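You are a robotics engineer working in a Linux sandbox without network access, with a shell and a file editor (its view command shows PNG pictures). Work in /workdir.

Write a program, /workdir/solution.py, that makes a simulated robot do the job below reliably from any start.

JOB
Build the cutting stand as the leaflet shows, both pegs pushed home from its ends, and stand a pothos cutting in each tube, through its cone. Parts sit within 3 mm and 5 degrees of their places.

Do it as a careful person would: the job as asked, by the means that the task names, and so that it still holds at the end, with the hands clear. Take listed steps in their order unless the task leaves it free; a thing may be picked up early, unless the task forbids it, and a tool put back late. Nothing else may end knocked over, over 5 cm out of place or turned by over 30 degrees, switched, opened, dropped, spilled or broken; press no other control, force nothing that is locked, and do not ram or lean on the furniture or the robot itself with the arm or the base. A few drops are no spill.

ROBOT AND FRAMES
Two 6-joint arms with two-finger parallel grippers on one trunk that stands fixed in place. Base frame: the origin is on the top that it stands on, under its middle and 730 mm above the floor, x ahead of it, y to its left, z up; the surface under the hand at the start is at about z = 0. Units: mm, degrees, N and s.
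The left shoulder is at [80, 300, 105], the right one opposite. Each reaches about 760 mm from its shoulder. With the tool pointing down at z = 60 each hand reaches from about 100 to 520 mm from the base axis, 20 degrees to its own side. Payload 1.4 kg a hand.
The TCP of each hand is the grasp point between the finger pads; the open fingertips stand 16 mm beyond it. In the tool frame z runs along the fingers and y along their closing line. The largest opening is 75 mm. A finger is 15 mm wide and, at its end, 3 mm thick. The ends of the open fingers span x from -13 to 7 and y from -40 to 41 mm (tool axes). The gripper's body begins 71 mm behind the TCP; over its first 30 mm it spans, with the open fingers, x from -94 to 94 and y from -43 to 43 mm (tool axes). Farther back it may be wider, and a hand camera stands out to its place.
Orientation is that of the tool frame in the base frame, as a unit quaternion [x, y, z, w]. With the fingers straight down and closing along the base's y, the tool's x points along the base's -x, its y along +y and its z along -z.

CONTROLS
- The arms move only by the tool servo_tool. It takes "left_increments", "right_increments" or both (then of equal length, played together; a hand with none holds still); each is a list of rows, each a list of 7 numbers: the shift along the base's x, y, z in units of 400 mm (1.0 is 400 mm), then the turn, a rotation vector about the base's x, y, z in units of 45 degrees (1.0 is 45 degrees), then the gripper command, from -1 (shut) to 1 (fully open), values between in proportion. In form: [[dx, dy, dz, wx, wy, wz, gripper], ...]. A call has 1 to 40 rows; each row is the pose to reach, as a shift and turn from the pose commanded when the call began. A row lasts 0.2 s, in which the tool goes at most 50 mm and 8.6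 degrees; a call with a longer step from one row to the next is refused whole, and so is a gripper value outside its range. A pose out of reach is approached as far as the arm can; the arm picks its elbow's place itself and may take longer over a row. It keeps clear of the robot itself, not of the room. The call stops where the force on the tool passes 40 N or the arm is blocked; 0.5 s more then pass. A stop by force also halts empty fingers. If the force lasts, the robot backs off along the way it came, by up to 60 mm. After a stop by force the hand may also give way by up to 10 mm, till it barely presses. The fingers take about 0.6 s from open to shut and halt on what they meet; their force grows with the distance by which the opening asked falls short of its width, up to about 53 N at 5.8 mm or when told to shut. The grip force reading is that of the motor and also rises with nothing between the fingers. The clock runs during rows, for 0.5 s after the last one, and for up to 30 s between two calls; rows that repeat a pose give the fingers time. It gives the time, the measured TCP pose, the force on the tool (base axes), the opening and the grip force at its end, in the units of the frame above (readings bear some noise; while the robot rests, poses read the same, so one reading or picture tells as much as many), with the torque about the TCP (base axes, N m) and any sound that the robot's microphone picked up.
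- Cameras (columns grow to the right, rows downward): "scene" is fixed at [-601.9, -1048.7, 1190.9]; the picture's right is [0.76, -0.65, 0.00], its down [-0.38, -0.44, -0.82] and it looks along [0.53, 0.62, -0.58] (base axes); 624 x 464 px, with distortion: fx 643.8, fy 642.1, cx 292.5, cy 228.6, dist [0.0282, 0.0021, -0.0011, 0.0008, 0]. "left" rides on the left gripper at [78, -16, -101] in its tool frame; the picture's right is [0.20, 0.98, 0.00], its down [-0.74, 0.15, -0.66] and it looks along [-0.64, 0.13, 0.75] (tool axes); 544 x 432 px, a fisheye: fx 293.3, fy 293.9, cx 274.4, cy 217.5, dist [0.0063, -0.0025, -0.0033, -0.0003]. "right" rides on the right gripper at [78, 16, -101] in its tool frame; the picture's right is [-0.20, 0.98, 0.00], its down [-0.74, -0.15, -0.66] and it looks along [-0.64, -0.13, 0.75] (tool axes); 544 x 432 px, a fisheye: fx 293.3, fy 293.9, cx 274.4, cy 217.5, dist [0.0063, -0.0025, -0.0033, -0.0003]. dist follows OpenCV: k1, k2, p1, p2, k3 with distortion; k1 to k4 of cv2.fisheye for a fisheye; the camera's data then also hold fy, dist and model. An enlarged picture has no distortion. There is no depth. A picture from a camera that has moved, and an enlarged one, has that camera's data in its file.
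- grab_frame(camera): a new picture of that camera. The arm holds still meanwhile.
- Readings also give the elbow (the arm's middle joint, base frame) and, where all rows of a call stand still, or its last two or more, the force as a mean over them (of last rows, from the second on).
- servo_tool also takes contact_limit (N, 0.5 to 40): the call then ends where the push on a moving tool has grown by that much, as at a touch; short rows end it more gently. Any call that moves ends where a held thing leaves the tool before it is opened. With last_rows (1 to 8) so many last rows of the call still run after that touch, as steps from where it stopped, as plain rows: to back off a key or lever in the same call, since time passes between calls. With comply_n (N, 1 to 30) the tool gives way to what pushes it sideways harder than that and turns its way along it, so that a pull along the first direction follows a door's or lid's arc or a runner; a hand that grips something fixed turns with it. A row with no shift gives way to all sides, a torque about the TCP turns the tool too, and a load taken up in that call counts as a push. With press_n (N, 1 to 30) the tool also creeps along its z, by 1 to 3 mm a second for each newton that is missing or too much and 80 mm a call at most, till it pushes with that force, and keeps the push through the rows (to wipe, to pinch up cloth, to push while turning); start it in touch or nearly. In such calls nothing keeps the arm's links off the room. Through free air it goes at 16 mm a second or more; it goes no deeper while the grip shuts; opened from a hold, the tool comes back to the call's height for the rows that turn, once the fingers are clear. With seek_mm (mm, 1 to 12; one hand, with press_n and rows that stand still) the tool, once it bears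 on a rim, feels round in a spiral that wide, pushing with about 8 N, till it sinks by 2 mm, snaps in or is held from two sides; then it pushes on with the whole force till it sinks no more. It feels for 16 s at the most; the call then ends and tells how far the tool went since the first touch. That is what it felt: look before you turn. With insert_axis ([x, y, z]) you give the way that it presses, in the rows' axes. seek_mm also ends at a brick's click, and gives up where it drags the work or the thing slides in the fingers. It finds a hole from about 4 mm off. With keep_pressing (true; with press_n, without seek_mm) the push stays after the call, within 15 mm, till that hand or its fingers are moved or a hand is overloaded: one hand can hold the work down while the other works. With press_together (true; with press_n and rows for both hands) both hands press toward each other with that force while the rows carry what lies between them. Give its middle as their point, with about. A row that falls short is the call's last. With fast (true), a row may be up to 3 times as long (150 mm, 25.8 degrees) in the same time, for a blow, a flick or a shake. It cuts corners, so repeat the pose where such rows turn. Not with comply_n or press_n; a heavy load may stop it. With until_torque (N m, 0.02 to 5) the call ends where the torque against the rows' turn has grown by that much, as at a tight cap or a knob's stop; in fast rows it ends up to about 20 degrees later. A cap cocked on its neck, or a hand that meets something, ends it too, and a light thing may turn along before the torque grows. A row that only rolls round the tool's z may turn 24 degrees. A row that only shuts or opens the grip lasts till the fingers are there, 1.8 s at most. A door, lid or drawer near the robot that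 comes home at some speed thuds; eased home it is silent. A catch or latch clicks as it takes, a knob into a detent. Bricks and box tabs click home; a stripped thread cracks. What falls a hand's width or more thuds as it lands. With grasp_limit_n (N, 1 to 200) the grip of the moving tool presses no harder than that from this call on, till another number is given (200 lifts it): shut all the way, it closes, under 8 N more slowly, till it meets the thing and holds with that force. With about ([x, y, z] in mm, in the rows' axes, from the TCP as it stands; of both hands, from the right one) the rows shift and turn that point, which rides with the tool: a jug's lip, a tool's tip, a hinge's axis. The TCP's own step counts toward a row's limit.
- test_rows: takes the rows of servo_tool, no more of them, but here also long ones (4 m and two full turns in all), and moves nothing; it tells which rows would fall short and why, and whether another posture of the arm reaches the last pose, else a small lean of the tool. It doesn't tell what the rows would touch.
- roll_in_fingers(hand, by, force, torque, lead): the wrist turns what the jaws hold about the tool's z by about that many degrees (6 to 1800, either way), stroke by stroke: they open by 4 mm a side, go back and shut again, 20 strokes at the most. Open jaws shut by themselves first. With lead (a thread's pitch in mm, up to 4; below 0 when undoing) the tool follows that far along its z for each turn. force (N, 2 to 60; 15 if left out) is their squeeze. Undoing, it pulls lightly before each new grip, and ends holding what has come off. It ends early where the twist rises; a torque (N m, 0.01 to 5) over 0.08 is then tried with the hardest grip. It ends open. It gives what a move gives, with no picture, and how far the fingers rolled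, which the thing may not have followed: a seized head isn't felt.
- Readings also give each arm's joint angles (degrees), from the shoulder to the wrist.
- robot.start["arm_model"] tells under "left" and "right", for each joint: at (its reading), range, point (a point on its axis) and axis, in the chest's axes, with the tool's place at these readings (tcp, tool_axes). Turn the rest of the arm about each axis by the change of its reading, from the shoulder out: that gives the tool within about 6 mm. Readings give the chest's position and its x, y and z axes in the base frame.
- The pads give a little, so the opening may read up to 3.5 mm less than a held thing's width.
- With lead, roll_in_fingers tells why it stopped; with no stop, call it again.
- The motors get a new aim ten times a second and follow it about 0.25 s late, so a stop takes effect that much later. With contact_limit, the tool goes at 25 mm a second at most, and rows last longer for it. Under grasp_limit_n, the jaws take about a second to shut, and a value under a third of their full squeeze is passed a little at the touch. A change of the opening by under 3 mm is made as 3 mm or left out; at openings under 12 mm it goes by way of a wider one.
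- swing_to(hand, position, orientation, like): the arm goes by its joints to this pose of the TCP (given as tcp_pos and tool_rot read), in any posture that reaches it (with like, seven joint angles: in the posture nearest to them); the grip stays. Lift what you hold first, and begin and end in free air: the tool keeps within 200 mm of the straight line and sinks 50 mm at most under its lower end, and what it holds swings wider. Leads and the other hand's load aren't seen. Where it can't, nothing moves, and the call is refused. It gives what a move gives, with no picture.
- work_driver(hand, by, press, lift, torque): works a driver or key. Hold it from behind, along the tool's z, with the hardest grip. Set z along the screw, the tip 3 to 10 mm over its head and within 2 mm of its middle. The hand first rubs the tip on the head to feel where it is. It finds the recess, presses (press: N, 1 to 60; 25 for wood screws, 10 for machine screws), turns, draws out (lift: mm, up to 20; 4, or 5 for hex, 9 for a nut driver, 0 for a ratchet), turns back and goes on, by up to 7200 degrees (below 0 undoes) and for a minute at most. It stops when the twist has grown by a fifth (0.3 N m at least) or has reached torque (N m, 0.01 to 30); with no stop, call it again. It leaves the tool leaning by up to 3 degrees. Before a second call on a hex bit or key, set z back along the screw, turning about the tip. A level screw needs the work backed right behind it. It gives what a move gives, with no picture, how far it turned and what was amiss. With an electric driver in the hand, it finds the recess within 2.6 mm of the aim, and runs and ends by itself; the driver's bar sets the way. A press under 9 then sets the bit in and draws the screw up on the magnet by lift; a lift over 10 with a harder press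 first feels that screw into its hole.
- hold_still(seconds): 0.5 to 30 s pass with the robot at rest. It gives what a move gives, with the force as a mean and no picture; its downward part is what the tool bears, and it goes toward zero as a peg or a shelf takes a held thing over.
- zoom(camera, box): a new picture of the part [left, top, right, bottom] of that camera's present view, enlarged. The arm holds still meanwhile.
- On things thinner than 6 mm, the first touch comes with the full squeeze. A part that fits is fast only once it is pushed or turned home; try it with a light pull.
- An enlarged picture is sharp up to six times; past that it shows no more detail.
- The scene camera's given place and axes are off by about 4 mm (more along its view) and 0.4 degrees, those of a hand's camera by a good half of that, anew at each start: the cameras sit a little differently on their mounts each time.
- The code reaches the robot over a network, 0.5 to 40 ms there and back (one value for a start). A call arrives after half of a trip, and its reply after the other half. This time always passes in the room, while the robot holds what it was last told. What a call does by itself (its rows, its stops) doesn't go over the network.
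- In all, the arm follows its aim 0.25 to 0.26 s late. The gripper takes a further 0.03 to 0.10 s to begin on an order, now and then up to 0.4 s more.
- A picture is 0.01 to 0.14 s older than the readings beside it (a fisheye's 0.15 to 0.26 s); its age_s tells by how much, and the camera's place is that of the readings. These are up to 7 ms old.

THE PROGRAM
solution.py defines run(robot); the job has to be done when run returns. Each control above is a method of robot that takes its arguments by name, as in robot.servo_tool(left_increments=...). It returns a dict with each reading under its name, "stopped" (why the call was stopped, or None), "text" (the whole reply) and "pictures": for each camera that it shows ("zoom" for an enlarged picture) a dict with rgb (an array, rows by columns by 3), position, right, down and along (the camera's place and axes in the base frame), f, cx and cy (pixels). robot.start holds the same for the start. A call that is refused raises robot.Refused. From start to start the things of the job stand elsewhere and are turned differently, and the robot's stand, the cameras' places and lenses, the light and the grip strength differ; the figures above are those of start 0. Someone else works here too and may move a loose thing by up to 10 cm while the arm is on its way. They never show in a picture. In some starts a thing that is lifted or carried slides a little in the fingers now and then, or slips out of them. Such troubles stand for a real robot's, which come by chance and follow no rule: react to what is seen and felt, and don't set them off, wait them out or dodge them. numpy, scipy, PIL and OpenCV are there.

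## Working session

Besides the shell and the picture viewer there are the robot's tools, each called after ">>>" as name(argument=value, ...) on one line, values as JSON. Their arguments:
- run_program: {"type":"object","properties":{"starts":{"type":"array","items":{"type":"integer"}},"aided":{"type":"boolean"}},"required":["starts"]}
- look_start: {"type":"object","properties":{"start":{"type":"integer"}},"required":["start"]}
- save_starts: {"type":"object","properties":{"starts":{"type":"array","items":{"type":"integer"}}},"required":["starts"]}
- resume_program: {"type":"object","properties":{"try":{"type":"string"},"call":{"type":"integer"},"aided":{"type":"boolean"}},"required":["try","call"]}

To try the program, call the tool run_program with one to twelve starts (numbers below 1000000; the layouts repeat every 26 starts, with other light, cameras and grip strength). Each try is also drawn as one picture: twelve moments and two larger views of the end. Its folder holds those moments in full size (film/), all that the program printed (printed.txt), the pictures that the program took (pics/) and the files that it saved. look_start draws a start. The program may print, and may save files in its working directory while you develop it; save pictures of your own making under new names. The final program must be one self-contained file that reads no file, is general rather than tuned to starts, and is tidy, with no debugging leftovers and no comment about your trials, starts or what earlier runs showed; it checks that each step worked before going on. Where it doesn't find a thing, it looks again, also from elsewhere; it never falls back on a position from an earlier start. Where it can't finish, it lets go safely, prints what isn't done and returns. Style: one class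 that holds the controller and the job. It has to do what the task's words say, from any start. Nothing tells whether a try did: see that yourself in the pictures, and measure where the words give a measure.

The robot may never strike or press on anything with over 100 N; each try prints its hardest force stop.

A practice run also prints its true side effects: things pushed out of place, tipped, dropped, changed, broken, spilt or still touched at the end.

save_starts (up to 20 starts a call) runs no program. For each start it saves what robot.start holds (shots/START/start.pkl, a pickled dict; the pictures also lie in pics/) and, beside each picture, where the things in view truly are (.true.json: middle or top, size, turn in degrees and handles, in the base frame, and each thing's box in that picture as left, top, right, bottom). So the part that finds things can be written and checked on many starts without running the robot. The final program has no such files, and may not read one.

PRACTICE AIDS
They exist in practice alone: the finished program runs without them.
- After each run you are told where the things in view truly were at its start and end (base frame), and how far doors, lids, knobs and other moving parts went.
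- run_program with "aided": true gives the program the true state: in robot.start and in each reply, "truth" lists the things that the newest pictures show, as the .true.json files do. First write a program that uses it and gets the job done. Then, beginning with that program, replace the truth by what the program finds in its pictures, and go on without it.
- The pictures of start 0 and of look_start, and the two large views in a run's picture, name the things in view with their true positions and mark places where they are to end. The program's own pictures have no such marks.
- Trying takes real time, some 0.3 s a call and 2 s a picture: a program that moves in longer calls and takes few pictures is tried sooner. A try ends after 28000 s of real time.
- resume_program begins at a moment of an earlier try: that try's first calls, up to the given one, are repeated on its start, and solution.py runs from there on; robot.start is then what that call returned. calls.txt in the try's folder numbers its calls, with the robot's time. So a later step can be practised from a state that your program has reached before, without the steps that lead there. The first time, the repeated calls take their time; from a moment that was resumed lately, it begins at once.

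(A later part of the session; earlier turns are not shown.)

```bash
cd /workdir && sed -n 900,1432p core.py
```

```text
            leans = lean + np.arange(0, 9)
            poses = shift(*T[:3, 3]) @ shift(z=z) @ sideways @ turn('y', -leans) @ inverse(sideways) @ shift(*-T[:3, 3]) @ T
            options = self.solve(hand, poses)
            fine = np.flatnonzero(self.slack(hand, options) >= min(5, self.slack(hand, a) - 0.5))
            if not len(fine):
                break
            lean = leans[fine[0]]
            out.append(options[fine[0]])
        return np.array(out)

    def find_way(self, hand, goal):
        """A chain of postures to the goal, clear of everything known, and its gaps; None if there is no way."""
        start, obstacles, load = self.joints(hand), self.obstacles(hand), self.load(hand)
        ends = self.clearance(hand, np.array([start, goal]), obstacles, load=load)
        if ends[1] < 1:
            return None
        ups = [self.rising(hand, a, 160) for a in (start, goal)]

        def drawn_in(a, share):
            return a + share * (np.array([a[0], -15, 68, 68, 0, a[5]]) - a)

        def routes():
            yield [start, goal]
            for i, j in ((0, 5), (5, 0), (5, 5), (10, 10), (16, 16)):
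                yield [*ups[0][:i + 1:2], *ups[1][:j + 1:2][::-1]]
            for s, t in ((0.3, 0.3), (0.6, 0.6), (1, 0.4), (0.4, 1), (1, 1)):
                yield [start, drawn_in(start, s), drawn_in(goal, t), goal]
            for _ in range(40):
                first, last = (up[:self.rng.integers(1, 18):2] for up in ups)
                vias = [drawn_in(a, self.rng.uniform(0.1, 1)) + self.rng.normal(size=6) * (12, 10, 10, 15, 20, 30) for a in (first[-1], last[-1])]
                yield [*first, *np.clip(vias, LOW + (8, 8, 35, 8, 8, 8), HIGH - 8), *last[::-1]]

        for margin, slope in ((30, 0.25), (14, 0.06)):
            for route in routes():
                a = np.vstack([start] + [self.between(hand, p, q)[1:] for p, q in zip(route, route[1:])])
                gone = np.r_[0, np.cumsum(self.travel_of(hand, a))]
                need = np.minimum(margin, np.minimum(ends[0] - 2 + slope * gone, ends[1] - 2 + slope * (gone[-1] - gone)))
                if (self.clearance(hand, a[1::4], obstacles, load=load) >= need[1::4]).all():
                    gaps = self.clearance(hand, a, obstacles, load=load)
                    if (gaps >= need).all():
                        return a[1:], gaps[1:]
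        return None

    # ------------------------------------------------------------ moving

    def rows(self, hand, aims):
        """The rows for aims given as motor angles; arm.spring is how far the last aim leads the motors."""
        arm = self.arms[hand]
        poses = frames(arm.nominal, np.vstack([arm.read + arm.spring, aims]))[-1]
        rows = np.c_[(poses[1:, :3, 3] - poses[0, :3, 3]) / 400, untwist(poses[1:] @ inverse(poses[0]))[:, 3:] / 45,
                     np.full(len(aims), 2 * arm.asked / FULL_OPENING - 1)]
        return {hand + '_increments': rows.tolist()}

    def command(self, hand, aims, **options):
        arm = self.arms[hand]
        aims = np.clip(aims, LOW - 1, HIGH + 1)
        self.take_reply(self.robot.servo_tool(**self.rows(hand, aims), **options))
        arm.spring = aims[-1] - arm.read
        if self.reply['stopped'] or 'press_n' in options:
            arm.spring, arm.trusted = np.zeros(6), False
        return not self.reply['stopped']

    def take_reply(self, reply):
        self.reply = reply
        for hand, arm in self.arms.items():
            before, arm.read = arm.read, self.read_joints(hand)
            arm.spring = arm.spring + before - arm.read
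            arm.play = np.clip(arm.play - (arm.read[0] - before[0]) / arm.errors[PLAY], -1, 1)
            arm.opening = reply[hand + '_grip_width']
            if arm.held:
                arm.held.T = self.tool(hand) @ arm.grip

    def motor_angles(self, hand, a):
        return a - joint_errors(self.arms[hand].errors, a, self.payload(hand))

    def follow(self, hand, postures, speed):
        """Goes through a chain of postures in free air, easing in and out, with the aims ahead by the friction."""
        arm = self.arms[hand]
        postures = np.vstack([self.joints(hand), postures])
        turns = norm(untwist(inverse(self.tool(hand, postures[:-1])) @ self.tool(hand, postures[1:]))[:, 3:])
        clock = np.r_[0, np.cumsum(np.maximum(self.travel_of(hand, postures) / speed, turns / 26) + 1e-6)]
        count = int(clock[-1] / 0.2) + 3
        pace = np.minimum(np.minimum(np.arange(1, count + 1), np.arange(count, 0, -1)), 3)
        times = np.r_[0, np.cumsum(pace)] / pace.sum() * clock[-1]
        a = self.motor_angles(hand, np.array([np.interp(times, clock, column) for column in postures.T]).T)
        lead, aims = np.clip(arm.spring, -FRICTION, FRICTION), []
        for last, now in zip(a, a[1:]):
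            lead = np.clip(lead + 3 * (now - last), -0.8 * FRICTION, 0.8 * FRICTION)
            aims.append(now + lead)
        arrived = all(self.command(hand, np.array(aims[k:k + 40])) for k in range(0, count, 40))
        if not arm.trusted:
            arm.spring = np.clip(arm.spring, -1.2 * FRICTION, 1.2 * FRICTION)
        return arrived

    def go(self, hand, goal):
        """Goes to a posture, slowly where the way is narrow."""
        way = self.find_way(hand, goal)
        return way is not None and self.follow(hand, way[0], np.clip(5 * way[1], 45, 190))

    def straight(self, hand, T, count=None):
        """Postures on the straight way of the tool to a pose."""
        here = self.tool(hand)
        step = untwist(inverse(here) @ T)
        count = count or int(max(norm(step[:3]) / 4, norm(step[3:]) / 2)) + 1
        a = self.solve(hand, here @ twist(np.linspace(0, 1, count + 1)[1:, None] * step))
        if np.isnan(a).any():
            raise RuntimeError(f'the {hand} arm cannot reach that far')
        return a

    def glide(self, hand, T, speed=35):
        return self.follow(hand, self.straight(hand, T), speed)

    def settle(self, hand, T, tolerance=0.7, point=(0, 0, 0), tries=4):
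        """Shakes the joints free of their friction until a point of the tool is where the pose puts it."""
        arm = self.arms[hand]
        aim = self.motor_angles(hand, self.straight(hand, T, 1))
        shake = np.r_[np.linspace(3, 0.8, 16) * (-1) ** np.arange(16), 0]
        for _ in range(tries):
            self.command(hand, aim + shake[:, None] * SHAKE)
            arm.spring, arm.trusted, arm.play = arm.spring * 0.5 * arm.trusted, True, 0.0
            if norm(apply(self.tool(hand), point) - apply(T, point)) < tolerance:
                return True
        return False

    def set_fingers(self, hand, opening, **options):
        arm = self.arms[hand]
        arm.asked = opening
        self.command(hand, np.tile(arm.read + arm.spring, (4, 1)), **options)

    def park(self, hand):
        return abs(self.joints(hand) - parked(hand)).max() < 4 or self.go(hand, parked(hand))

    # ------------------------------------------------------------ looking

    def look(self, camera, points=None, pad=10, frame=None):
        """An enlarged picture that holds the points."""
        lens = self.lenses[camera]
        size = np.array(lens['rgb'].shape[1::-1])
        C = self.scene_pose if camera == 'scene' else self.camera(camera)
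        if frame is None:
            uv = lens_pixels(lens, apply(inverse(C), points))
            low, high = np.clip(uv.min(0) - pad, 0, size - 60), np.clip(uv.max(0) + pad, 60, size)
            grow = np.maximum(130 - (high - low), 0) / 2
            frame = np.r_[np.maximum(low - grow, 0), np.minimum(high + grow, size)]
        reply = self.robot.zoom(camera=camera, box=[int(v) for v in frame])
        blockers = [s for hand in SIDE for s in moved(self.arm_solids(hand, hand != camera), np.eye(4), 1 if hand == camera else 5)]
        return make_view(reply['pictures']['zoom'], C, blockers + POLE)

    def in_sight(self, hand, a, points, blockers=(), frame=(15, 15, 529, 417)):
        """For each posture, which of the points the hand's camera would see."""
        arm = self.arms[hand]
        tool, C = self.tool(hand, a), self.camera(hand, a)
        uv = lens_pixels(self.lenses[hand], apply(inverse(C), points))
        seen = (uv > frame[:2]).all(-1) & (uv < frame[2:]).all(-1)
        local = apply(inverse(tool), points).reshape(-1, 3)
        seen &= ~hidden(arm.mount[:3, 3], local, hand_solids(hand, arm.opening, False)).reshape(seen.shape)
        links = frames(arm.foot, a)
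        for k in np.flatnonzero(seen.any(1)) if blockers else ():
            body = moved(LINKS[0], links[0][k]) + moved(LINKS[1][:1], links[1][k])
            seen[k, seen[k]] = ~hidden(C[k, :3, 3], points[seen[k]], body + blockers)
        return seen

    def tour(self, hand, postures):
        """Goes to each of the postures in turn, the nearest first, and rests there."""
        if postures:
            self.park(OTHER[hand])
        while postures:
            here = self.joints(hand)
            if self.go(hand, postures.pop(int(np.argmin([abs(a - here).max() for a in postures])))):
                self.take_reply(self.robot.hold_still(seconds=0.5))
                yield

    def scan(self, spots, count, views):
        """So many more views that each of the spots has been seen from above, and several times."""
        def quality(C):
            sight = spots - C[..., None, :3, 3]
            return np.clip(-1.4 * unit(sight)[..., 2] - 0.2, 0, 1) * np.clip(450 / norm(sight), 0, 1)

        blockers, options, worth = POLE + self.blockers(), [], []
        for hand in SIDE:
            a = self.rng.uniform((-110, -45, 40, 20, -80, -140), (110, 50, 150, 130, 80, 140), (4000, 6)).clip(LOW + 5, HIGH - 5)
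            a = a[(self.tool(hand, a)[:, 2, 3] > 150) & (self.camera(hand, a)[:, 2, 2] < -0.5)][:700]
            a = a[self.clearance(hand, a, self.obstacles(hand, other_posture=parked(OTHER[hand]))) > 30]
            options += [(hand, posture) for posture in a]
            worth.append(self.in_sight(hand, a, spots, blockers, WIDE) * quality(self.camera(hand, a)))
        worth, chosen = np.vstack(worth), []
        seen = sum((shows(v, spots, blockers) * quality(v.C) for v in views), np.zeros(len(spots)))
        for _ in range(count):
            chosen.append((worth @ 0.15 ** seen).argmax())
            seen += worth[chosen[-1]]
            worth[chosen[-1]] = 0
        return [self.look(hand, frame=WIDE) for hand in SIDE
                for _ in self.tour(hand, [options[i][1] for i in chosen if options[i][0] == hand])]

    def close_views(self, hand, points, count, blockers, steep=50, near=170):
        """Close views of the points from different sides."""
        arm, middle, n = self.arms[hand], points.mean(0), 12000
        uniform = self.rng.uniform
        eye = shift(*middle) @ turn('z', uniform(0, 360, n)) @ turn('y', uniform(0, 90, n)) @ shift(z=uniform(near, near + 260, n))
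        C = eye @ turn('x', 180) @ turn('z', uniform(0, 360, n)) @ turn('x', uniform(-32, -5, n)) @ turn('y', uniform(-28, 28, n))
        a = self.solve(hand, C @ inverse(arm.mount @ twist(arm.errors[MOUNT])))
        sight = C[:, :3, 3] - middle
        cost = norm(sight) / 100 + abs(np.degrees(np.arcsin(unit(sight)[:, 2])) - steep) / 15 + abs(a - self.joints(hand)).max(1) / 100
        i = np.flatnonzero((self.slack(hand, a) > 4) & (self.tool(hand, a)[:, 2, 3] > 70))
        i = i[np.argsort(cost[i])[:700]]
        i = i[self.clearance(hand, a[i], self.obstacles(hand, other_posture=parked(OTHER[hand]))) > 30][:300]
        cost, chosen = cost[i] + 6 * (1 - self.in_sight(hand, a[i], points, blockers + POLE).mean(1)), []
        for _ in range(min(count, len(i))):
            chosen.append(i[cost.argmin()])
            cost = cost + 1.5 / (0.05 + norm(unit(sight[i]) - unit(sight[chosen[-1]]))) ** 1.5
        return [self.look(hand, points) for _ in self.tour(hand, list(a[chosen]))]

    # ------------------------------------------------------------ calibration

    def board_in_camera(self, hand, errors, read, play, board):
        arm = self.arms[hand]
        a = read + joint_errors(errors, read) + np.eye(6)[0] * play[..., None] * errors[PLAY]
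        return inverse(frames(arm.nominal @ twist(errors[FOOT]), a)[-1] @ arm.mount @ twist(errors[MOUNT])) @ board

    def calibration_postures(self, hand, board, count):
        """Postures with the board in sight that together tell the most about the arm's errors."""
        arm = self.arms[hand]
        toward = np.degrees(np.arctan2(*(board - arm.nominal)[1::-1, 3]))
        a = self.rng.uniform((toward - 65, -35, 30, -30, -70, -105), (toward + 65, 65, 135, 80, 70, 105), (6000, 6))
        a = a[(self.tool(hand, a)[:, 2, 3] > 140) & (self.tool(hand, a)[:, 0, 3] > 60)]
        marks = apply(board, grid(span(200, 100), (-48, 48), (24,)))
        a = a[self.in_sight(hand, a, marks).mean(1) > 0.75][:400]
        a = a[self.clearance(hand, a, self.obstacles(hand, other_posture=parked(OTHER[hand]))) > 30]
        seen = self.board_in_camera(hand, arm.errors, a, np.zeros(len(a)), board)
        J = np.stack([untwist(inverse(seen) @ self.board_in_camera(hand, arm.errors + d, a, np.zeros(len(a)), board))
                      for d in np.diag(ERROR_SPREAD) * 0.01], -1) * 100
        J /= np.array([0.4, 0.4, 0.6, 0.3, 0.1, 0.1])[:, None] * (0.3 + norm(seen[:, :3, 3]) / 400)[:, None, None]
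        chosen, known = [], np.eye(len(ERROR_SPREAD))
        for _ in range(min(count, len(a))):
            gain = np.linalg.slogdet(np.eye(6) + J @ np.linalg.inv(known) @ np.swapaxes(J, 1, 2))[1]
            gain[chosen] = -9
            chosen.append(gain.argmax())
            known = known + J[chosen[-1]].T @ J[chosen[-1]]
        return list(a[chosen])

    def sight_board(self, hand, board, doubt):
        """Measures the board from where the hand's camera is, whose aim may be off by doubt degrees."""
        arm, form = self.arms[hand], SHAPES['board']
        view = self.look(hand, apply(board, corners(form.solids)), 10 + 4 * doubt)
        turns = grid(*[span(doubt, max(doubt / 8, 0.5))] * 3)
        poses = view.C @ twist(np.c_[0 * turns, turns]) @ inverse(view.C) @ board
        found = best_fit([view], form, poses, match(view, form, board, poses, 6), (9, 9, 9, 3, 3, 3))
        if found.share < 0.7 or found.count < 80:
            return None
        doubts = np.linalg.inv(found.information / 0.5 ** 2 + 1e-4 * np.eye(6)) + np.diag([0.2, 0.2, 0.2, 0.25, 0.04, 0.04]) ** 2
        return Record(hand=hand, read=arm.read, play=arm.play, seen=inverse(view.C) @ found.T,
                      weight=np.linalg.cholesky(np.linalg.inv(doubts)).T)

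    def adjust(self, sightings, guess):
        """Finds both arms' errors and the board's place from all sightings of the board."""
        n = len(ERROR_MEAN)
        spread = np.r_[ERROR_SPREAD, ERROR_SPREAD, 12, 12, 2]
        mean = np.r_[ERROR_MEAN, ERROR_MEAN, guess[:2, 3], yaw_of(guess)]
        groups = [(k, hand, {key: np.array([getattr(s, key) for s in sightings if s.hand == hand]) for key in ('read', 'play', 'seen', 'weight')})
< truncated lines 260-268 >
... misses(x)
            J = np.stack([(misses(x + d) - miss).ravel() for d in np.diag(spread) * 0.01], -1) * 100
            weight = np.repeat(1 / (1 + (norm(miss) / scale) ** 2), 6)
            x += spread * np.linalg.solve(J.T @ (J * weight[:, None]) + np.eye(len(x)), -J.T @ (weight * miss.ravel()) - (x - mean) / spread)
        for k, arm in enumerate(self.arms.values()):
            arm.errors = x[k * n:k * n + n]
            arm.foot = arm.nominal @ twist(arm.errors[FOOT])
        return flat(*x[-3:])

    def calibrate(self, guess):
        sightings, board = [], guess
        for hand in SIDE:
            mine = 0
            for _ in self.tour(hand, self.calibration_postures(hand, board, 12)):
                sighting = self.sight_board(hand, board, 7 if mine < 3 else 3)
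                if sighting:
                    sightings.append(sighting)
                    mine += 1
                    if mine in (3, 6):
                        board = self.adjust(sightings, guess)
            if mine < 5:
                raise RuntimeError(f'the {hand} camera could not find the base board')
        return self.adjust(sightings, guess)

    # ------------------------------------------------------------ finding things

    def first_sight_of_board(self):
        """The board as the scene camera shows it; the right arm bows aside in case it hides the board."""
        views, form = [], SHAPES['board']
        self.park('left')
        for posture in (parked('right'), (-95, 25, 60, 60, 0, 0), (-50, 30, 60, 45, 0, 0)):
            self.go('right', np.array(posture, float))
            views += [self.look('scene', grid((200, 580), (y - 230, y + 230), (0, 30)), 0) for y in (-300, 0, 300)]
            guesses = [(score, locate(views, form, T, 8, (8, 8, 8, 0.4, 0.4, 3))) for T, score in spot(views, form, TABLE, 4, [])]
            score, found = max(guesses, key=lambda guess: guess[0] * guess[1].share)
            if score > 0.55 and found.share > 0.7:
                break
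        return flat(*found.T[:2, 3], yaw_of(found.T))

    def missing(self, kind):
        return INVENTORY[kind][0] - sum(t.kind == kind for t in self.things)

    def greens(self, views, wanted=None):
        """The green in the views, without that of the known cuttings other than the wanted one."""
        cuttings = [t for t in self.things if t.kind == 'cutting']
        printed = [s for t in self.things if t.kind in ('leaflet', 'carton') for s in moved(SHAPES[t.kind].solids[:1], t.T, 3)]
        maps = green_maps(views, self.blockers(*cuttings), printed)
        for thing in cuttings:
            for view, chart in zip(views, maps) if thing is not wanted else ():
                erase_cutting(view, [chart], thing.T)
        return maps

    def recognise(self, kind, views, region):
        """Adds the things of a kind that the views show and that are not known yet."""
        (number, least_score, least_share), form = INVENTORY[kind], SHAPES[kind]
        if kind == 'cutting':
            for T, score in spot_cuttings(views, self.greens(views), region, self.missing(kind), self.rng):
                if score > least_score:
                    self.add(kind, T)
            return
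        for T, score in spot(views, form, region, number + 3, self.blockers()):
            middle = apply(T, form.solids[0].T[None, :3, 3])
            if self.missing(kind) and score > least_score and all(distance(s, middle) > 5 for s in self.solids(self.things)):
                blockers = self.blockers()
                best = sorted(views, key=lambda v: -len(visible_edges(v, form, T, blockers)[0]))[:6]
                found = locate(best, form, T, 12 if kind in ('leaflet', 'carton') else 5, STANDING, blockers)
                if found.share > least_share:
                    thing = self.add(kind, found.T)
                    for content, offset in IN_RACK if kind == 'rack' else ():
                        self.add(content, found.T @ offset, thing)

    def search(self, kinds, region, rounds):
        """Looks over a part of the table, from ever new sides, until no thing of these kinds is missing."""
        spots = grid(np.arange(max(region[0][0], 60), min(region[1][0], 730), 45),
                     np.arange(max(region[0][1], -820), min(region[1][1], 830), 45), (0, 100))
        views = []
        for count in rounds:
            views += self.scan(spots, count, views)
            for kind in kinds:
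                if self.missing(kind):
                    self.recognise(kind, views, region)
            if not self.missing('leaflet') and not self.missing('carton'):
                self.unknown = self.unknown[:1]
            if not any(self.missing(kind) for kind in kinds):
                return True
        return False

    def survey(self):
        for hand in SIDE:
            self.follow(hand, self.rising(hand, self.joints(hand), 130)[1:], 100)
        self.board = self.add('board', self.calibrate(self.first_sight_of_board()))
        self.search(INVENTORY, TABLE, (30, 10, 10))
        self.unknown = self.unknown[1:]
        self.room = POLE + moved(WALL, shift(x=max(705, corners(self.solids(self.things))[:, 0].max())))

    # ------------------------------------------------------------ planning

    def access(self, hand, thing, T, turns, usable, rise, hosts, ignored=()):
        """For each grip: what it costs to hold the thing at T, or so turned, and to raise it; and how the open hand comes and goes."""
        part, form = PARTS[thing.kind], SHAPES[thing.kind]
        grip, turned = grid(np.flatnonzero(usable), np.arange(len(turns))).T
        poses = T @ turns[turned] @ part.grips[grip]
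        others = self.obstacles(hand, [thing, *hosts, *ignored], parked(OTHER[hand]))
        fingers = hand_balls(hand, part.opening)

        def cost_at(poses):
            _, first, back = np.unique(poses.reshape(-1, 16).round(1) + 0, axis=0, return_index=True, return_inverse=True)
            a = self.solve(hand, poses[first])
            slack, cost = self.slack(hand, a), np.full(len(a), np.inf)
            i = np.flatnonzero((slack > 2.5) & (apply(poses[first], fingers[:, :3])[..., 2].min(1) > 1))
            i = i[self.clearance(hand, a[i], self.solids(hosts), part.opening, far=3) > 1]
            gap = self.clearance(hand, a[i], others, part.opening, floor=-20, far=20)
            cost[i] = np.where(gap > 3, 12 / np.maximum(gap, 1) + 8 / slack[i] + 0.01 * abs(a[i, 4]), np.inf)
            return cost[back.ravel()]

        def clear_of_thing(local):
            points = apply(local, fingers[:, :3]).reshape(-1, 3)
            return (np.min([distance(s, points) for s in form.solids], 0).reshape(len(local), -1) - fingers[:, 3]).min(1) > 1

        cost = np.zeros(len(poses))
        for height in np.linspace(0, rise, int(rise / 45) + 2):
            i = np.flatnonzero(np.isfinite(cost))
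            cost[i] = np.maximum(cost[i], cost_at(shift(z=height) @ poses[i])) if len(i) else 0
        ways = unit(np.array([0, 0.5, 1])[:, None, None] * (0, 0, 1) - np.array([1, 0.5, 0])[:, None, None] * poses[:, :3, 2])
        extra = np.tile(np.where(np.isfinite(cost), 0, np.inf), (3, 1))
        for way, trouble in zip(ways, extra):
            for back in (0, HOVER / 3, HOVER * 2 / 3, HOVER):
                i = np.flatnonzero(np.isfinite(trouble))
                if len(i):
                    away = shift(*(back * way[i]).T) @ poses[i]
                    trouble[i] += np.where(clear_of_thing(inverse(T @ turns[turned[i]]) @ away), cost_at(away) / 6 if back else 0, np.inf)
        cost += extra.min(0)
        out = Record(cost=np.full(len(usable), np.inf), turn=np.zeros((len(usable), 4, 4)), way=np.zeros((len(usable), 3)))
        order = np.argsort(-cost)
        out.cost[grip[order]], out.turn[grip[order]] = cost[order], turns[turned[order]]
        out.way[grip[order]] = ways[extra.argmin(0)[order], order]
        return out

    def ways_to_take(self, thing, T, hosts, ignored=(), usable=None):
        part = PARTS[thing.kind]
        usable = usable or {hand: np.ones(len(part.grips), bool) for hand in SIDE}
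        return {hand: self.access(hand, thing, T, part.symmetry, usable[hand], part.lift, hosts, ignored) for hand in SIDE}

    def ways_to_seat(self, thing, seat, ignored=(), usable=None):
        part = PARTS[thing.kind]
        usable = usable or {hand: np.ones(len(part.grips), bool) for hand in SIDE}
        turns = ANY_YAW if thing.kind == 'cutting' else part.symmetry
        T = self.board.T @ seat @ shift(x=-PEG_LEFT_OUT * (thing.kind == 'peg'))
        hosts = [t for t in self.things if t.seat is not None and t.kind != 'cutting'] + [self.board]
        return {hand: self.access(hand, thing, T, turns, usable[hand], part.entry + 14, hosts, ignored) for hand in SIDE}

    def best_move(self, thing, takes, leaves):
        """The best hand and grip for both ends of a move; None if no grip serves both."""
        part, moves = PARTS[thing.kind], []
        for hand in SIDE:
            take, leave = takes[hand], leaves[hand]
            cost = part.cost + take.cost + leave.cost
            i = cost.argmin()
            moves.append(Record(cost=cost[i], hand=hand, thing=thing, grip=part.grips[i], take_turn=take.turn[i], way_in=take.way[i],
                                leave_turn=leave.turn[i], way_out=leave.way[i], seat=None, place=None))
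        move = min(moves, key=lambda m: m.cost)
        return move if np.isfinite(move.cost) else None

    def free_places(self, thing, count, apart=0):
        """Poses in which a thing could lie or stand on the bare table, the roomiest first, at least so far apart from the board."""
        n = 500
        poses = flat(*self.rng.uniform((150, -620, 0), (560, 620, 360), (n, 3)).T) @ resting(thing.kind, thing.T)
        body = balls(SHAPES[thing.kind].solids, 14)
        points = apply(poses, body[:, :3]).reshape(-1, 3)
        feet = [s for arm in self.arms.values() for s in moved([drum(0, 100, 75)], arm.foot)]
        solids = self.room + feet + self.solids([t for t in self.things if t is not thing])
        solids += moved(SHAPES['board'].solids, self.board.T, apart)
        room = (np.min([distance(s, points) for s in solids], 0).reshape(n, -1) - body[:, 3]).min(1)
        far = norm(poses[:, :2, 3] - (330, 0 if not apart else thing.T[1, 3]))
        order = np.argsort(far / 8 - np.minimum(room, 60))
        return poses[order[room[order] > 15][:count]]

    def plan(self, thing, seat, ignored=(), relay=True):
        """The next move on a thing's way to its seat: there, or to a place from which a hand can take it there."""
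        def usable(*ways):
            return {hand: np.any([np.isfinite(w[hand].cost) for w in ways], 0) for hand in SIDE}

        takes = self.ways_to_take(thing, thing.T, [thing.host] if thing.host else [], ignored)
        move = self.best_move(thing, takes, self.ways_to_seat(thing, seat, ignored, usable(takes)))
        if move:
            move.seat = seat
        if move or not relay or not any(u.any() for u in usable(takes).values()):
            return move
        leaves, moves = self.ways_to_seat(thing, seat, ignored), []
        for T in self.free_places(thing, 40) if any(u.any() for u in usable(leaves).values()) else ():
            halts = self.ways_to_take(thing, T, [], ignored, usable(takes, leaves))
            first, second = self.best_move(thing, takes, halts), self.best_move(thing, halts, leaves)
            if first and second:
                first.place, first.cost = T, first.cost + second.cost
                moves.append(first)
            if len(moves) == 3:
                break
        return min(moves, key=lambda m: m.cost, default=None)

    # ------------------------------------------------------------ checking by eye

    def find_again(self, hand, thing, doubt=7):
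        """Looks at a thing from where the hand is and notes where exactly it stands."""
        form = SHAPES[thing.kind]
        view = self.look(hand, corners(self.solids([thing])), 18)
        found = locate([view], form, thing.T, doubt, LOOSE if thing.host else STANDING, self.blockers(thing))
        if found.share > 0.45 and found.count > 25:
            self.put(thing, found.T)
            return True
        return False

    def stand(self):
        return [self.board] + [t for t in self.things if t.seat is not None and t.kind != 'cutting']

    def find_stand(self, hand, seat, doubt=5):
        """Looks at the stand round a seat and notes where exactly it stands."""
        stand = self.stand()
        form = joined([(SHAPES[t.kind], inverse(self.board.T) @ t.T) for t in stand])
        points = grid(np.clip(seat[0, 3] + np.array([-110, 110]), -200, 200), (-48, 48), (24, corners(form.solids)[:, 2].max()))
        view = self.look(hand, apply(self.board.T, points))
        found = locate([view], form, self.board.T, doubt, STANDING, self.blockers(*stand))
        if found.share > 0.5 and found.count > 60:
            self.put(self.board, found.T)
            return True
        return False

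    def check_grip(self, hand, doubt=4):
        """Looks at what the hand holds and notes how it sits between the fingers."""
        arm = self.arms[hand]
        view = self.look(hand, corners(self.solids([arm.held])), 12)
        found = locate_held(view, SHAPES[arm.held.kind], self.tool(hand), arm.grip, doubt, self.blockers(arm.held))
        if found.share > 0.45 and found.count > 25:
            arm.grip, arm.held.T = found.T, self.tool(hand) @ found.T
            return True
        return False

    # ------------------------------------------------------------ handling

    def holds(self, hand, kind):
        return -4.5 < self.arms[hand].opening - PARTS[kind].width < 2.5

    def take(self, move):
        hand, thing = move.hand, move.thing
        arm, part = self.arms[hand], PARTS[thing.kind]

        def grasp(back=0):
            return shift(*(back * move.way_in)) @ thing.T @ move.take_turn @ move.grip

        self.park(OTHER[hand])
        self.set_fingers(hand, part.opening)
        if not self.go(hand, self.solve(hand, grasp(HOVER))):
            raise RuntimeError(f'no way to the {thing.kind}')
        self.settle(hand, grasp(HOVER), tries=1)
        if not self.find_again(hand, thing):
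            return False
        self.glide(hand, grasp(20))
        self.settle(hand, grasp(20), 1.5, tries=2)
        self.glide(hand, grasp(), 25)
        self.settle(hand, grasp(), 1.0, tries=2)
        self.set_fingers(hand, 0, grasp_limit_n=part.force)
        if not self.holds(hand, thing.kind):
            return False
        off = untwist(inverse(self.tool(hand)) @ grasp()) * (1, 0, 1, 0, 1, 0)
        arm.held, arm.grip, thing.host = thing, twist(off) @ inverse(move.grip), None
        self.glide(hand, shift(z=part.lift) @ self.tool(hand))
        return self.holds(hand, thing.kind)
```

```bash
cd /workdir && cat dev.py; cat dev_x.py; cat mk.sh; cat sheet.py; cat tmp/pl.py; ls state runs
```

```text
import pickle, time, glob, re, traceback
np.set_printoptions(precision=1, suppress=True, linewidth=200)
LOG = open('log.txt', 'w', buffering=1); T0 = time.time()
START = int(re.search(r'start(\d+)', os.getcwd()).group(1)) if 'start' in os.getcwd() else -1
def log(*a): print(f'[{R.n} {time.time()-T0:.0f}s]', *a, file=LOG)
class Spy:
    def __init__(s, r): s.r, s.n, s.start, s.Refused, s.t = r, 0, r.start, r.Refused, r.start['time_s']
    def __getattr__(s, k):
        def f(**kw):
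            rep = getattr(s.r, k)(**kw); s.n += 1; s.t = rep.get('time_s', s.t)
            if rep.get('stopped') or 'press_n' in kw or 'sound' in rep: log('REPLY', k, {a: v for a, v in kw.items() if 'incr' not in a}, rep.get('stopped'), [l for l in rep['text'].split('\n') if not re.match(r'(left|right|chest|time_s)', l)])
            return rep
        return f
def checkpoint(b, tag):
    b.take_reply(b.robot.hold_still(seconds=0.5))
    pickle.dump((R.n, {k: v for k, v in b.__dict__.items() if k != 'robot'}), open(f'/workdir/state/{START}_{R.t:.1f}.pkl', 'wb'))
    log('CHECKPOINT', tag, 'call', R.n, f'{START}_{R.t:.1f}')
def fmt(T): return f'({T[0,3]:.1f},{T[1,3]:.1f},{T[2,3]:.1f} yaw {yaw_of(T):.1f} tilt {np.degrees(np.arccos(min(1,T[2,2]))):.1f})'
PIC = [0]
def save(view, items, tag):
    im = np.ascontiguousarray((view.image // 64).astype(np.uint8))
    for form, T, bl in items:
        if form is SHAPES['cutting']: cv2.polylines(im, [pixels(view, apply(inverse(view.C) @ T, CUTTING_OUTLINE)).astype(np.int32)], False, (255, 0, 0), 1); continue
        for p in visible_edges(view, form, T, bl, 7)[1]: cv2.circle(im, (int(p[0]*16+.5), int(p[1]*16+.5)), 12, (255, 0, 0), -1, cv2.LINE_AA, 4)
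    u = view.C[2, :2]; im = np.ascontiguousarray(np.rot90(im, int(np.round(np.arctan2(u[0], -u[1]) / np.pi * 2)) % 4))
    PIC[0] += 1; cv2.putText(im, f'{PIC[0]} c{R.n} {tag}', (4, 20), 0, .7, (255, 255, 0), 2)
    cv2.imwrite(f'v{PIC[0]:03d}_{tag.split()[0]}.jpg', im[..., ::-1])
_locate = locate
def locate(views, form, T, doubt, spread, blockers=(), *a, **k):
    r = _locate(views, form, T, doubt, spread, blockers, *a, **k)
    name = next((k for k, v in SHAPES.items() if v is form), 'stand')
    if len(views) < 6: save(views[0], [(form, r.T, blockers)], f'{name} {r.share:.2f}')
    log('locate', name, len(views), f'pic {PIC[0]} share {r.share:.2f} n {r.count}', 'moved', untwist(inverse(T) @ r.T), fmt(r.T))
    return r
_held = locate_held
def locate_held(view, form, tool, grip, doubt, blockers):
    r = _held(view, form, tool, grip, doubt, blockers); save(view, [(form, tool @ r.T, blockers)], f'held {r.share:.2f}')
    log('held', f'pic {PIC[0]} share {r.share:.2f} n {r.count}', 'slid', untwist(r.T @ inverse(grip)))
    return r
def wrap(name, show):
    f = getattr(Builder, name)
    def g(self, *a, **k):
        r = f(self, *a, **k); m = show(self, r, *a, **k)
        if m is not None: log(name, m)
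        return r
    setattr(Builder, name, g)
wrap('settle', lambda b, r, h, T, tolerance=.7, point=(0, 0, 0), **k: f'{r} {apply(b.tool(h), point) - apply(T, point)} rot {untwist(b.tool(h) @ inverse(T))[3:]}')
wrap('set_fingers', lambda b, r, h, o, **k: f'{h} {o} -> {b.arms[h].opening} force {b.reply[h + "_finger_force"]}')
wrap('go', lambda b, r, h, a: None if r else f'FAILED {h} {a}')
def desc(b, m):
    if m is None: return 'NONE'
    G = m.grip; T = m.thing.T @ m.take_turn @ G
    return f"{m.hand} cost {m.cost:.1f} {'seat' if m.seat is not None else 'RELAY ' + fmt(m.place)} tcp {G[:3,3].round()} lean {np.degrees(np.arccos(-G[2,2])):.0f} a {b.solve(m.hand,T).round()} in {m.way_in.round(1)} out {m.way_out.round(1)}"
wrap('plan', lambda b, r, t, *a, **k: f'{t.kind}{t.serial} {fmt(t.T)} {desc(b, r)}')
def chart(b, views):
    c = overhead(views, 8, TABLE, [])
    im = np.clip(np.exp(c[..., :1] + c[..., 1:2] * np.array([.5, 0, -.5]) + c[..., 2:3] * np.array([-.3, .7, -.3])) * 1.6, 0, 255).astype(np.uint8)
    for t in b.things:
        for s in moved(SHAPES[t.kind].solids, t.T):
            cv2.polylines(im, [cv2.convexHull(((corners([s])[:, :2] - TABLE[0]) / CELL)[:, ::-1].astype(np.int32))], True, (255, 0, 0), 1)
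    cv2.imwrite('map.png', im[::-1, ::-1, ::-1])
def begin(robot):
    global R
    R = Spy(robot)
    if robot.start['time_s'] < 1: return Builder(R)
    else:
        b = Builder.__new__(Builder); b.robot = R
        f = min(glob.glob(f'/workdir/state/{START}_*.pkl'), key=lambda f: abs(float(f[:-4].split('_')[-1]) - R.t))
        R.n, d = pickle.load(open(f, 'rb')); b.__dict__.update(d); b.room = POLE + moved(WALL, shift(x=max(705, corners(b.solids(b.things))[:, 0].max()))); log('resumed', f, R.t)
    return b
def do_survey(b):
    if b.board: return
    V = []; sc = b.scan
    def scan(*a): v = sc(*a); V.extend(v); log('scan', len(v), [k for k in INVENTORY if b.missing(k)]); return v
    b.scan = scan; b.survey(); del b.scan
    chart(b, V)
    for t in b.things: log(t.serial, t.kind, fmt(t.T))
    log('missing', [k for k in INVENTORY if b.missing(k)], 'cpu', time.process_time())
    checkpoint(b, 'survey')
def run(robot):
    b = begin(robot)
    try:
        do_survey(b)
        seat = STEPS[0][1][1]; t = [t for t in b.things if t.kind == 'upright'][0]
        m = b.plan(t, seat); h = m.hand; arm = b.arms[h]
        assert b.take(m)
        goal = lambda z=0: shift(z=z) @ b.board.T @ seat @ m.leave_turn @ inverse(arm.grip)
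        assert b.go(h, b.solve(h, goal(31)))
        checkpoint(b, 'over')
        rng = np.random.default_rng(START)
        for k in range(14):
            b.settle(h, goal(31), tries=1); assert b.check_grip(h, 6); assert b.find_stand(h, seat)
            a = rng.uniform(0, 6.3); off = (0, 0, 1.5, 3)[k // 2 % 4] * np.array([np.cos(a), np.sin(a)])
            g = lambda z: shift(*off) @ goal(z)
            b.glide(h, g(21)); b.settle(h, g(20), .5, arm.grip[:3, 3])
            def where(): return untwist(inverse(b.board.T @ seat @ m.leave_turn) @ t.T)
            if k % 2:
                b.command(h, np.tile(arm.read + arm.spring, (2, 1)), press_n=10, seek_mm=4, insert_axis=[0, 0, -1])
                log('RESULT seek', off, where(), b.reply[h + '_contact_force'])
            else:
                for z in (11, 3, -6):
                    aim = b.motor_angles(h, b.straight(h, g(z), 16)); sh = np.r_[np.full(12, 2.5), 2, 1.5, 1, 0] * (-1) ** np.arange(16)
                    b.command(h, aim + sh[:, None] * SHAKE); log('RESULT own', z, off, where(), b.reply[h + '_contact_force'])
                    if where()[2] > z + 5: break
            b.glide(h, shift(z=31 - where()[2]) @ b.tool(h), 25)
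    except Exception: log(traceback.format_exc()); print('crash')
#!/bin/bash
cd /workdir; { echo "import os; os.environ['OMP_NUM_THREADS']=os.environ['OPENBLAS_NUM_THREADS']='1'"; cat core.py "$@"; } > solution.py; python3 -m py_compile solution.py
import sys,glob,cv2,numpy as np
d=sorted(glob.glob(f'/workdir/runs/*{sys.argv[1]}'))[-1];size=int(sys.argv[2]);F=[]
for a in sys.argv[3:]:
    r=[int(x) for x in a.split('-')]
    for n in range(r[0],r[-1]+1): F+=glob.glob(f'{d}/v{n:03d}_*.jpg')
I=[cv2.resize(cv2.imread(f),(size,size),interpolation=cv2.INTER_AREA) for f in F];c=min(len(I),1650//size)
while len(I)%c: I.append(I[0]*0)
cv2.imwrite('/workdir/tmp/o.png',np.vstack([np.hstack(I[i:i+c]) for i in range(0,len(I),c)]))
import time
from ds import *
def state(f):
    b=Builder.__new__(Builder);b.__dict__.update(pickle.load(open(glob.glob(f'/workdir/state/{f}*.pkl')[0],'rb'))[1]);return b
def desc(b,m):
    if m is None: return 'NONE'
    P=PARTS[m.thing.kind];G=m.grip;T=m.thing.T@m.take_turn@G
    return f"{m.hand} cost {m.cost:.1f} {'seat' if m.seat is not None else 'RELAY '+str(m.place[:2,3].round())} tcp {G[:3,3].round()} lean {np.degrees(np.arccos(-G[2,2])):.0f} a {b.solve(m.hand,T).round()} in {m.way_in.round(1)} out {m.way_out.round(1)}"
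if __name__=='__main__':
  for f in sys.argv[1:]:
    b=state(f+'_');print('start',f)
    for kind,seats in STEPS:
        for seat in seats:
            t0=time.time();L=[t for t in b.things if t.kind==kind and t.seat is None]
            if not L: continue
            t=L[0];m=b.plan(t,seat);print(kind,t.T[:3,3].round(),desc(b,m),f'{time.time()-t0:.1f}s')
            t.T=b.board.T@seat;t.seat=seat;t.host=b.board
runs:
002_start1
004_start5
005_start9
006_start15
007_start13
007_start23
007_start9
008_start0
008_start3
009_start0
009_start13
009_start16
009_start3
009_start5
009_start6
009_start9
010_start13
010_start9
011_start13
011_start3
011_start9
012_start3
012_start9
013_start0
013_start13
013_start16
013_start23
013_start3
013_start9
014_start9
015_start9

state:
13_509.1.pkl
16_344.7.pkl
23_473.7.pkl
3_319.5.pkl
9_322.4.pkl
9_356.1.pkl
```

View /workdir/start0/pics/000_scene.png

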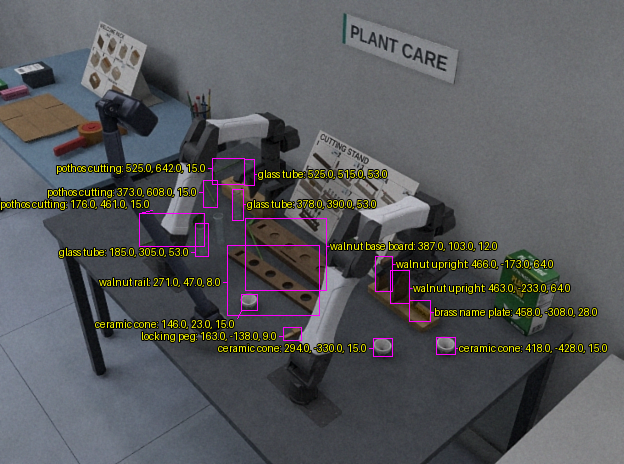

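```bash
cd /workdir && cat runs/015_start9/log.txt | cut -c1-260 | head -70; cat runs/015_start9/calls.txt | sed -n 175,200p | cut -c1-200; ls runs/015_start9; cat start0/pics/000_scene.true.json 2>/dev/null | head -50; ls start0 start0/pics
```

```text
[177 14s] resumed /workdir/state/9_322.4.pkl 322.4
[177 14s] plan upright6 (513.6,-360.1,6.1 yaw -87.4 tilt 0.1) right cost 3.2 seat tcp [ 0.  0. 66.] lean 50 a [-10.  13. 116.   3. -10.  -9.] in [-0.8 -0.   0.6] out [0. 0. 1.]
[178 15s] set_fingers right 36 -> 36.0 force 0.0
[180 20s] settle False [-0.8  1.4 -0.6] rot [0.1 0.1 0.2]
[181 21s] locate upright 1 pic 1 share 0.94 n 252 moved [-0.7 -1.4  1.3  0.4  0.1  0. ] (512.1,-359.5,7.4 yaw -87.3 tilt 0.4)
[184 25s] settle True [ 1.1 -0.8 -0.1] rot [ 0.  -0.2  0.1]
[186 28s] settle True [0.3 0.5 0. ] rot [ 0. -0. -0.]
[187 29s] set_fingers right 0 -> 13.2 force 51.1
[190 35s] CHECKPOINT over call 190 9_356.1
[191 39s] settle False [-2.9 -0.3 -1.4] rot [-0.4  0.7  0.3]
[192 40s] held pic 2 share 0.85 n 176 slid [ 0.3  0.5  0.4  0.1 -0.2 -0.2]
[193 41s] locate stand 1 pic 3 share 1.00 n 334 moved [-0.5 -0.3  0.8 -0.   0.  -0. ] (406.4,-58.9,0.8 yaw -96.8 tilt 0.0)
[198 57s] settle True [-0.2  0.1  0.1] rot [-0.3 -0.   0.2]
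[199 61s] RESULT own 11 [ 0. -0.] [-0.2 -0.1 12.4  0.2  0.  -0. ] [0.7, 0.8, 0.0]
[200 65s] RESULT own 3 [ 0. -0.] [-0.4 -0.1  4.  -0.1  0.2  0. ] [-0.7, -0.4, -1.6]
[201 70s] RESULT own -6 [ 0. -0.] [ 0.4  0.7  0.9  0.6  0.  -0.1] [-2.2, -0.9, 3.4]
[203 76s] settle False [ 1.1 -0.3  0.1] rot [ 0.1 -0.1  0.1]
[204 77s] held pic 4 share 0.88 n 182 slid [-0.  -0.  -0.  -0.   1.   0.3]
[205 78s] locate stand 1 pic 5 share 1.00 n 344 moved [ 0.9  0.5 -0.2 -0.1  0.  -0. ] (406.8,-59.9,0.6 yaw -96.8 tilt 0.1)
[210 94s] settle True [-0.3 -0.2  0.3] rot [-0.   0.1 -0. ]
[211 116s] REPLY servo_tool {'press_n': 10, 'seek_mm': 4, 'insert_axis': [0, 0, -1]} None ['the right tool went since the first touch: [0.6, -0.2, -1.2]']
[211 116s] RESULT seek [-0.  0.] [-2.5 17.4 13.8  9.1  0.7 -2.7] [0.7, -3.0, 7.1]
[213 124s] settle False [-11.2   4.3 -16.4] rot [0.4 4.1 1.3]
[214 124s] held pic 6 share 0.88 n 188 slid [-0.4  0.  -1.6 -0.   6.6 -0.2]
[215 125s] locate stand 1 pic 7 share 0.99 n 301 moved [-2.1 -3.6 -0.3 -0.2  0.1  0. ] (403.5,-57.4,0.3 yaw -96.8 tilt 0.3)
[220 146s] settle False [-3.8  0.1 -3.6] rot [-0.   0.9  0.2]
[221 150s] RESULT own 11 [-0. -0.] [ 1.2 -3.2  7.8 -0.7 -0.3 -0.1] [-0.1, 0.6, -1.8]
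[222 155s] RESULT own 3 [-0. -0.] [ 1.5 -3.6  2.  -0.6 -0.4 -0.1] [-2.4, 0.1, 3.3]
[223 160s] RESULT own -6 [-0. -0.] [ 2.4  1.3  0.7  1.1 -0.4 -0.6] [-5.5, -0.8, 5.1]
[225 166s] settle False [-6.   0.1 -8.4] rot [-0.5  1.9  0.5]
[226 167s] held pic 8 share 0.88 n 178 slid [-1.   0.  -0.5  0.1 -0.6 -0. ]
[227 168s] locate stand 1 pic 9 share 0.99 n 374 moved [ 1.3  0.3  0.3  0.2 -0.1 -0.7] (403.7,-58.7,0.6 yaw -97.4 tilt 0.2)
[232 184s] settle False [-1.2 -0.1 -1.1] rot [-0.1  0.3  0.2]
[233 206s] REPLY servo_tool {'press_n': 10, 'seek_mm': 4, 'insert_axis': [0, 0, -1]} None ['the right tool went since the first touch: [4.5, 6.0, -1.5]']
[233 206s] RESULT seek [ 0. -0.] [-11.8  16.6  15.1  11.    3.2  -2.4] [-0.3, -0.5, 7.7]
[235 214s] settle False [ -7.2   4.5 -14.9] rot [0.8 3.1 1.4]
[236 215s] held pic 10 share 0.78 n 161 slid [-1.   0.  -3.  -0.1  5.5 -0.4]
[237 216s] locate stand 1 pic 11 share 0.99 n 290 moved [ 0.8 -1.1 -1.4 -0.2 -0.1  0.1] (402.5,-59.4,-0.8 yaw -97.4 tilt 0.4)
[242 238s] settle False [-3.5  0.  -3.4] rot [-0.1  0.8  0.3]
[243 243s] RESULT own 11 [-0.3 -1.5] [ 1.6  1.9 16.1  0.7  0.  -0. ] [-0.9, 0.6, 3.0]
[245 249s] settle False [ -8.   -7.  -10.9] rot [-2.1  2.7 -0.7]
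[246 250s] held pic 12 share 0.83 n 170 slid [0.1 0.  0.3 0.2 2.5 0.4]
[247 251s] locate stand 1 pic 13 share 0.98 n 322 moved [-0.5  0.3  1.   0.2  0.  -0.2] (402.9,-58.9,0.2 yaw -97.6 tilt 0.2)
[252 270s] settle False [-2.8 -1.3 -3.8] rot [-0.3  0.9  0.2]
[253 299s] REPLY servo_tool {'press_n': 10, 'seek_mm': 4, 'insert_axis': [0, 0, -1]} None ['the right tool went since the first touch: [-11.3, -2.5, -2.9]']
[253 299s] RESULT seek [ 1.3 -0.7] [ 0.1 -0.8  1.6  8.4  3.   1.6] [4.9, -2.6, 5.4]
[255 308s] settle False [-17.4  -3.4 -22.9] rot [-1.8  5.7  1. ]
[256 309s] held pic 14 share 0.89 n 150 slid [ 0.6 -0.   1.2  0.3  4.7  0.3]
[257 310s] locate stand 1 pic 15 share 0.69 n 246 moved [-1.2 -1.   0.2 -0.  -0.5 -1.3] (402.0,-57.5,0.4 yaw -98.8 tilt 0.6)
[262 331s] settle False [4.6 3.8 6.4] rot [ 1.1 -1.4 -0. ]
[263 335s] RESULT own 11 [ 2.  -2.3] [-1.5  5.4 14.9  0.8  0.8  0.1] [0.7, 0.1, -0.4]
[264 340s] RESULT own 3 [ 2.  -2.3] [-2.9  9.4 14.2  2.1  1.5 -0.2] [-0.9, 0.7, 0.6]
[266 346s] settle False [1.4 1.3 1.3] rot [ 0.3 -0.5  0.2]
[267 346s] held pic 16 share 0.94 n 199 slid [ 0.5  0.  -0.9 -0.6 -0.7 -0.4]
[268 347s] locate stand 1 pic 17 share 0.99 n 334 moved [  3.9 -13.   -0.1   0.1   0.5   3.7] (388.6,-59.4,0.4 yaw -95.2 tilt 0.2)
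[273 365s] settle False [-0.5 -0.2 -1.1] rot [-0.1  0.   0. ]
[274 391s] REPLY servo_tool {'press_n': 10, 'seek_mm': 4, 'insert_axis': [0, 0, -1]} None ['the right tool went since the first touch: [6.8, 11.5, -0.8]']
[274 391s] RESULT seek [ 2.6 -1.4] [-20.4  24.4  13.9   5.9   5.8   4.6] [1.4, 2.5, 6.2]
[276 399s] settle False [ -8.8  -1.6 -17.4] rot [-0.1  3.8  0.4]
[277 400s] held pic 18 share 0.92 n 183 slid [-0.4 -0.1  0.4  0.   6.4  0.4]
[278 401s] locate stand 1 pic 19 share 0.94 n 309 moved [ 2.6  0.1 -1.6 -0.2 -0.2 -0.2] (388.4,-62.0,-1.2 yaw -95.3 tilt 0.4)
[283 422s] settle False [-3.6 -6.2 -3.5] rot [-1.2  0.7 -0.8]
[284 428s] RESULT own 11 [0. 0.] [ 3.2  1.2 15.9  0.4 -0.7 -0.5] [-1.8, -2.7, 9.9]
[285 435s] RESULT own 3 [0. 0.] [ 2.1  6.5 16.9  2.  -0.5 -0.5] [-7.7, -2.8, 17.1]
[287 441s] settle False [ -7.8  -4.9 -13.8] rot [-1.9  3.2 -0.2]
[288 442s] held pic 20 share 0.87 n 177 slid [-1.3  0.1 -2.1  0.2  1.2 -0.3]
[289 443s] locate stand 1 pic 21 share 0.99 n 294 moved [-1.4  0.7  1.4  0.1  0.1 -0.3] (389.2,-60.7,0.2 yaw -95.6 tilt 0.3)
[294 464s] settle False [-1.7 -1.9 -2.7] rot [-0.4  0.6 -0.3]
[295 494s] REPLY servo_tool {'press_n': 10, 'seek_mm': 4, 'insert_axis': [0, 0, -1]} None ['the right tool went since the first touch: [8.0, 12.4, -1.8]']
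[295 494s] RESULT seek [-0.  0.] [-16.4  11.7  14.8   2.    1.8   1.3] [-0.1, -1.1, 5.2]
175 291.3 s hold_still
176 291.3 s zoom
177 322.4 s hold_still
178 324.3 s servo_tool
179 329.5 s servo_tool
180 333.5 s servo_tool
181 333.5 s zoom
182 335.4 s servo_tool
183 339.3 s servo_tool
184 343.2 s servo_tool
185 344.9 s servo_tool
186 348.9 s servo_tool
187 350.4 s servo_tool
188 352.5 s servo_tool
189 355.1 s servo_tool
190 356.1 s hold_still
191 360.0 s servo_tool
192 360.0 s zoom
193 360.1 s zoom
194 361.6 s servo_tool
195 365.5 s servo_tool
196 369.4 s servo_tool
197 373.4 s servo_tool
198 377.3 s servo_tool
199 381.0 s servo_tool
200 384.7 s servo_tool
calls.txt
film
film.png
log.txt
pics
printed.txt
solution.py
v001_upright.jpg
v002_held.jpg
v003_stand.jpg
v004_held.jpg
v005_stand.jpg
v006_held.jpg
v007_stand.jpg
v008_held.jpg
v009_stand.jpg
v010_held.jpg
v011_stand.jpg
v012_held.jpg
v013_stand.jpg
v014_held.jpg
v015_stand.jpg
v016_held.jpg
v017_stand.jpg
v018_held.jpg
v019_stand.jpg
v020_held.jpg
v021_stand.jpg
v022_held.jpg
v023_stand.jpg
v024_held.jpg
v025_stand.jpg
v026_held.jpg
v027_stand.jpg
v028_held.jpg
v029_stand.jpg
start0:
pics

start0/pics:
000_left.json
000_left.png
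000_right.json
000_right.png
000_scene.json
000_scene.png
```

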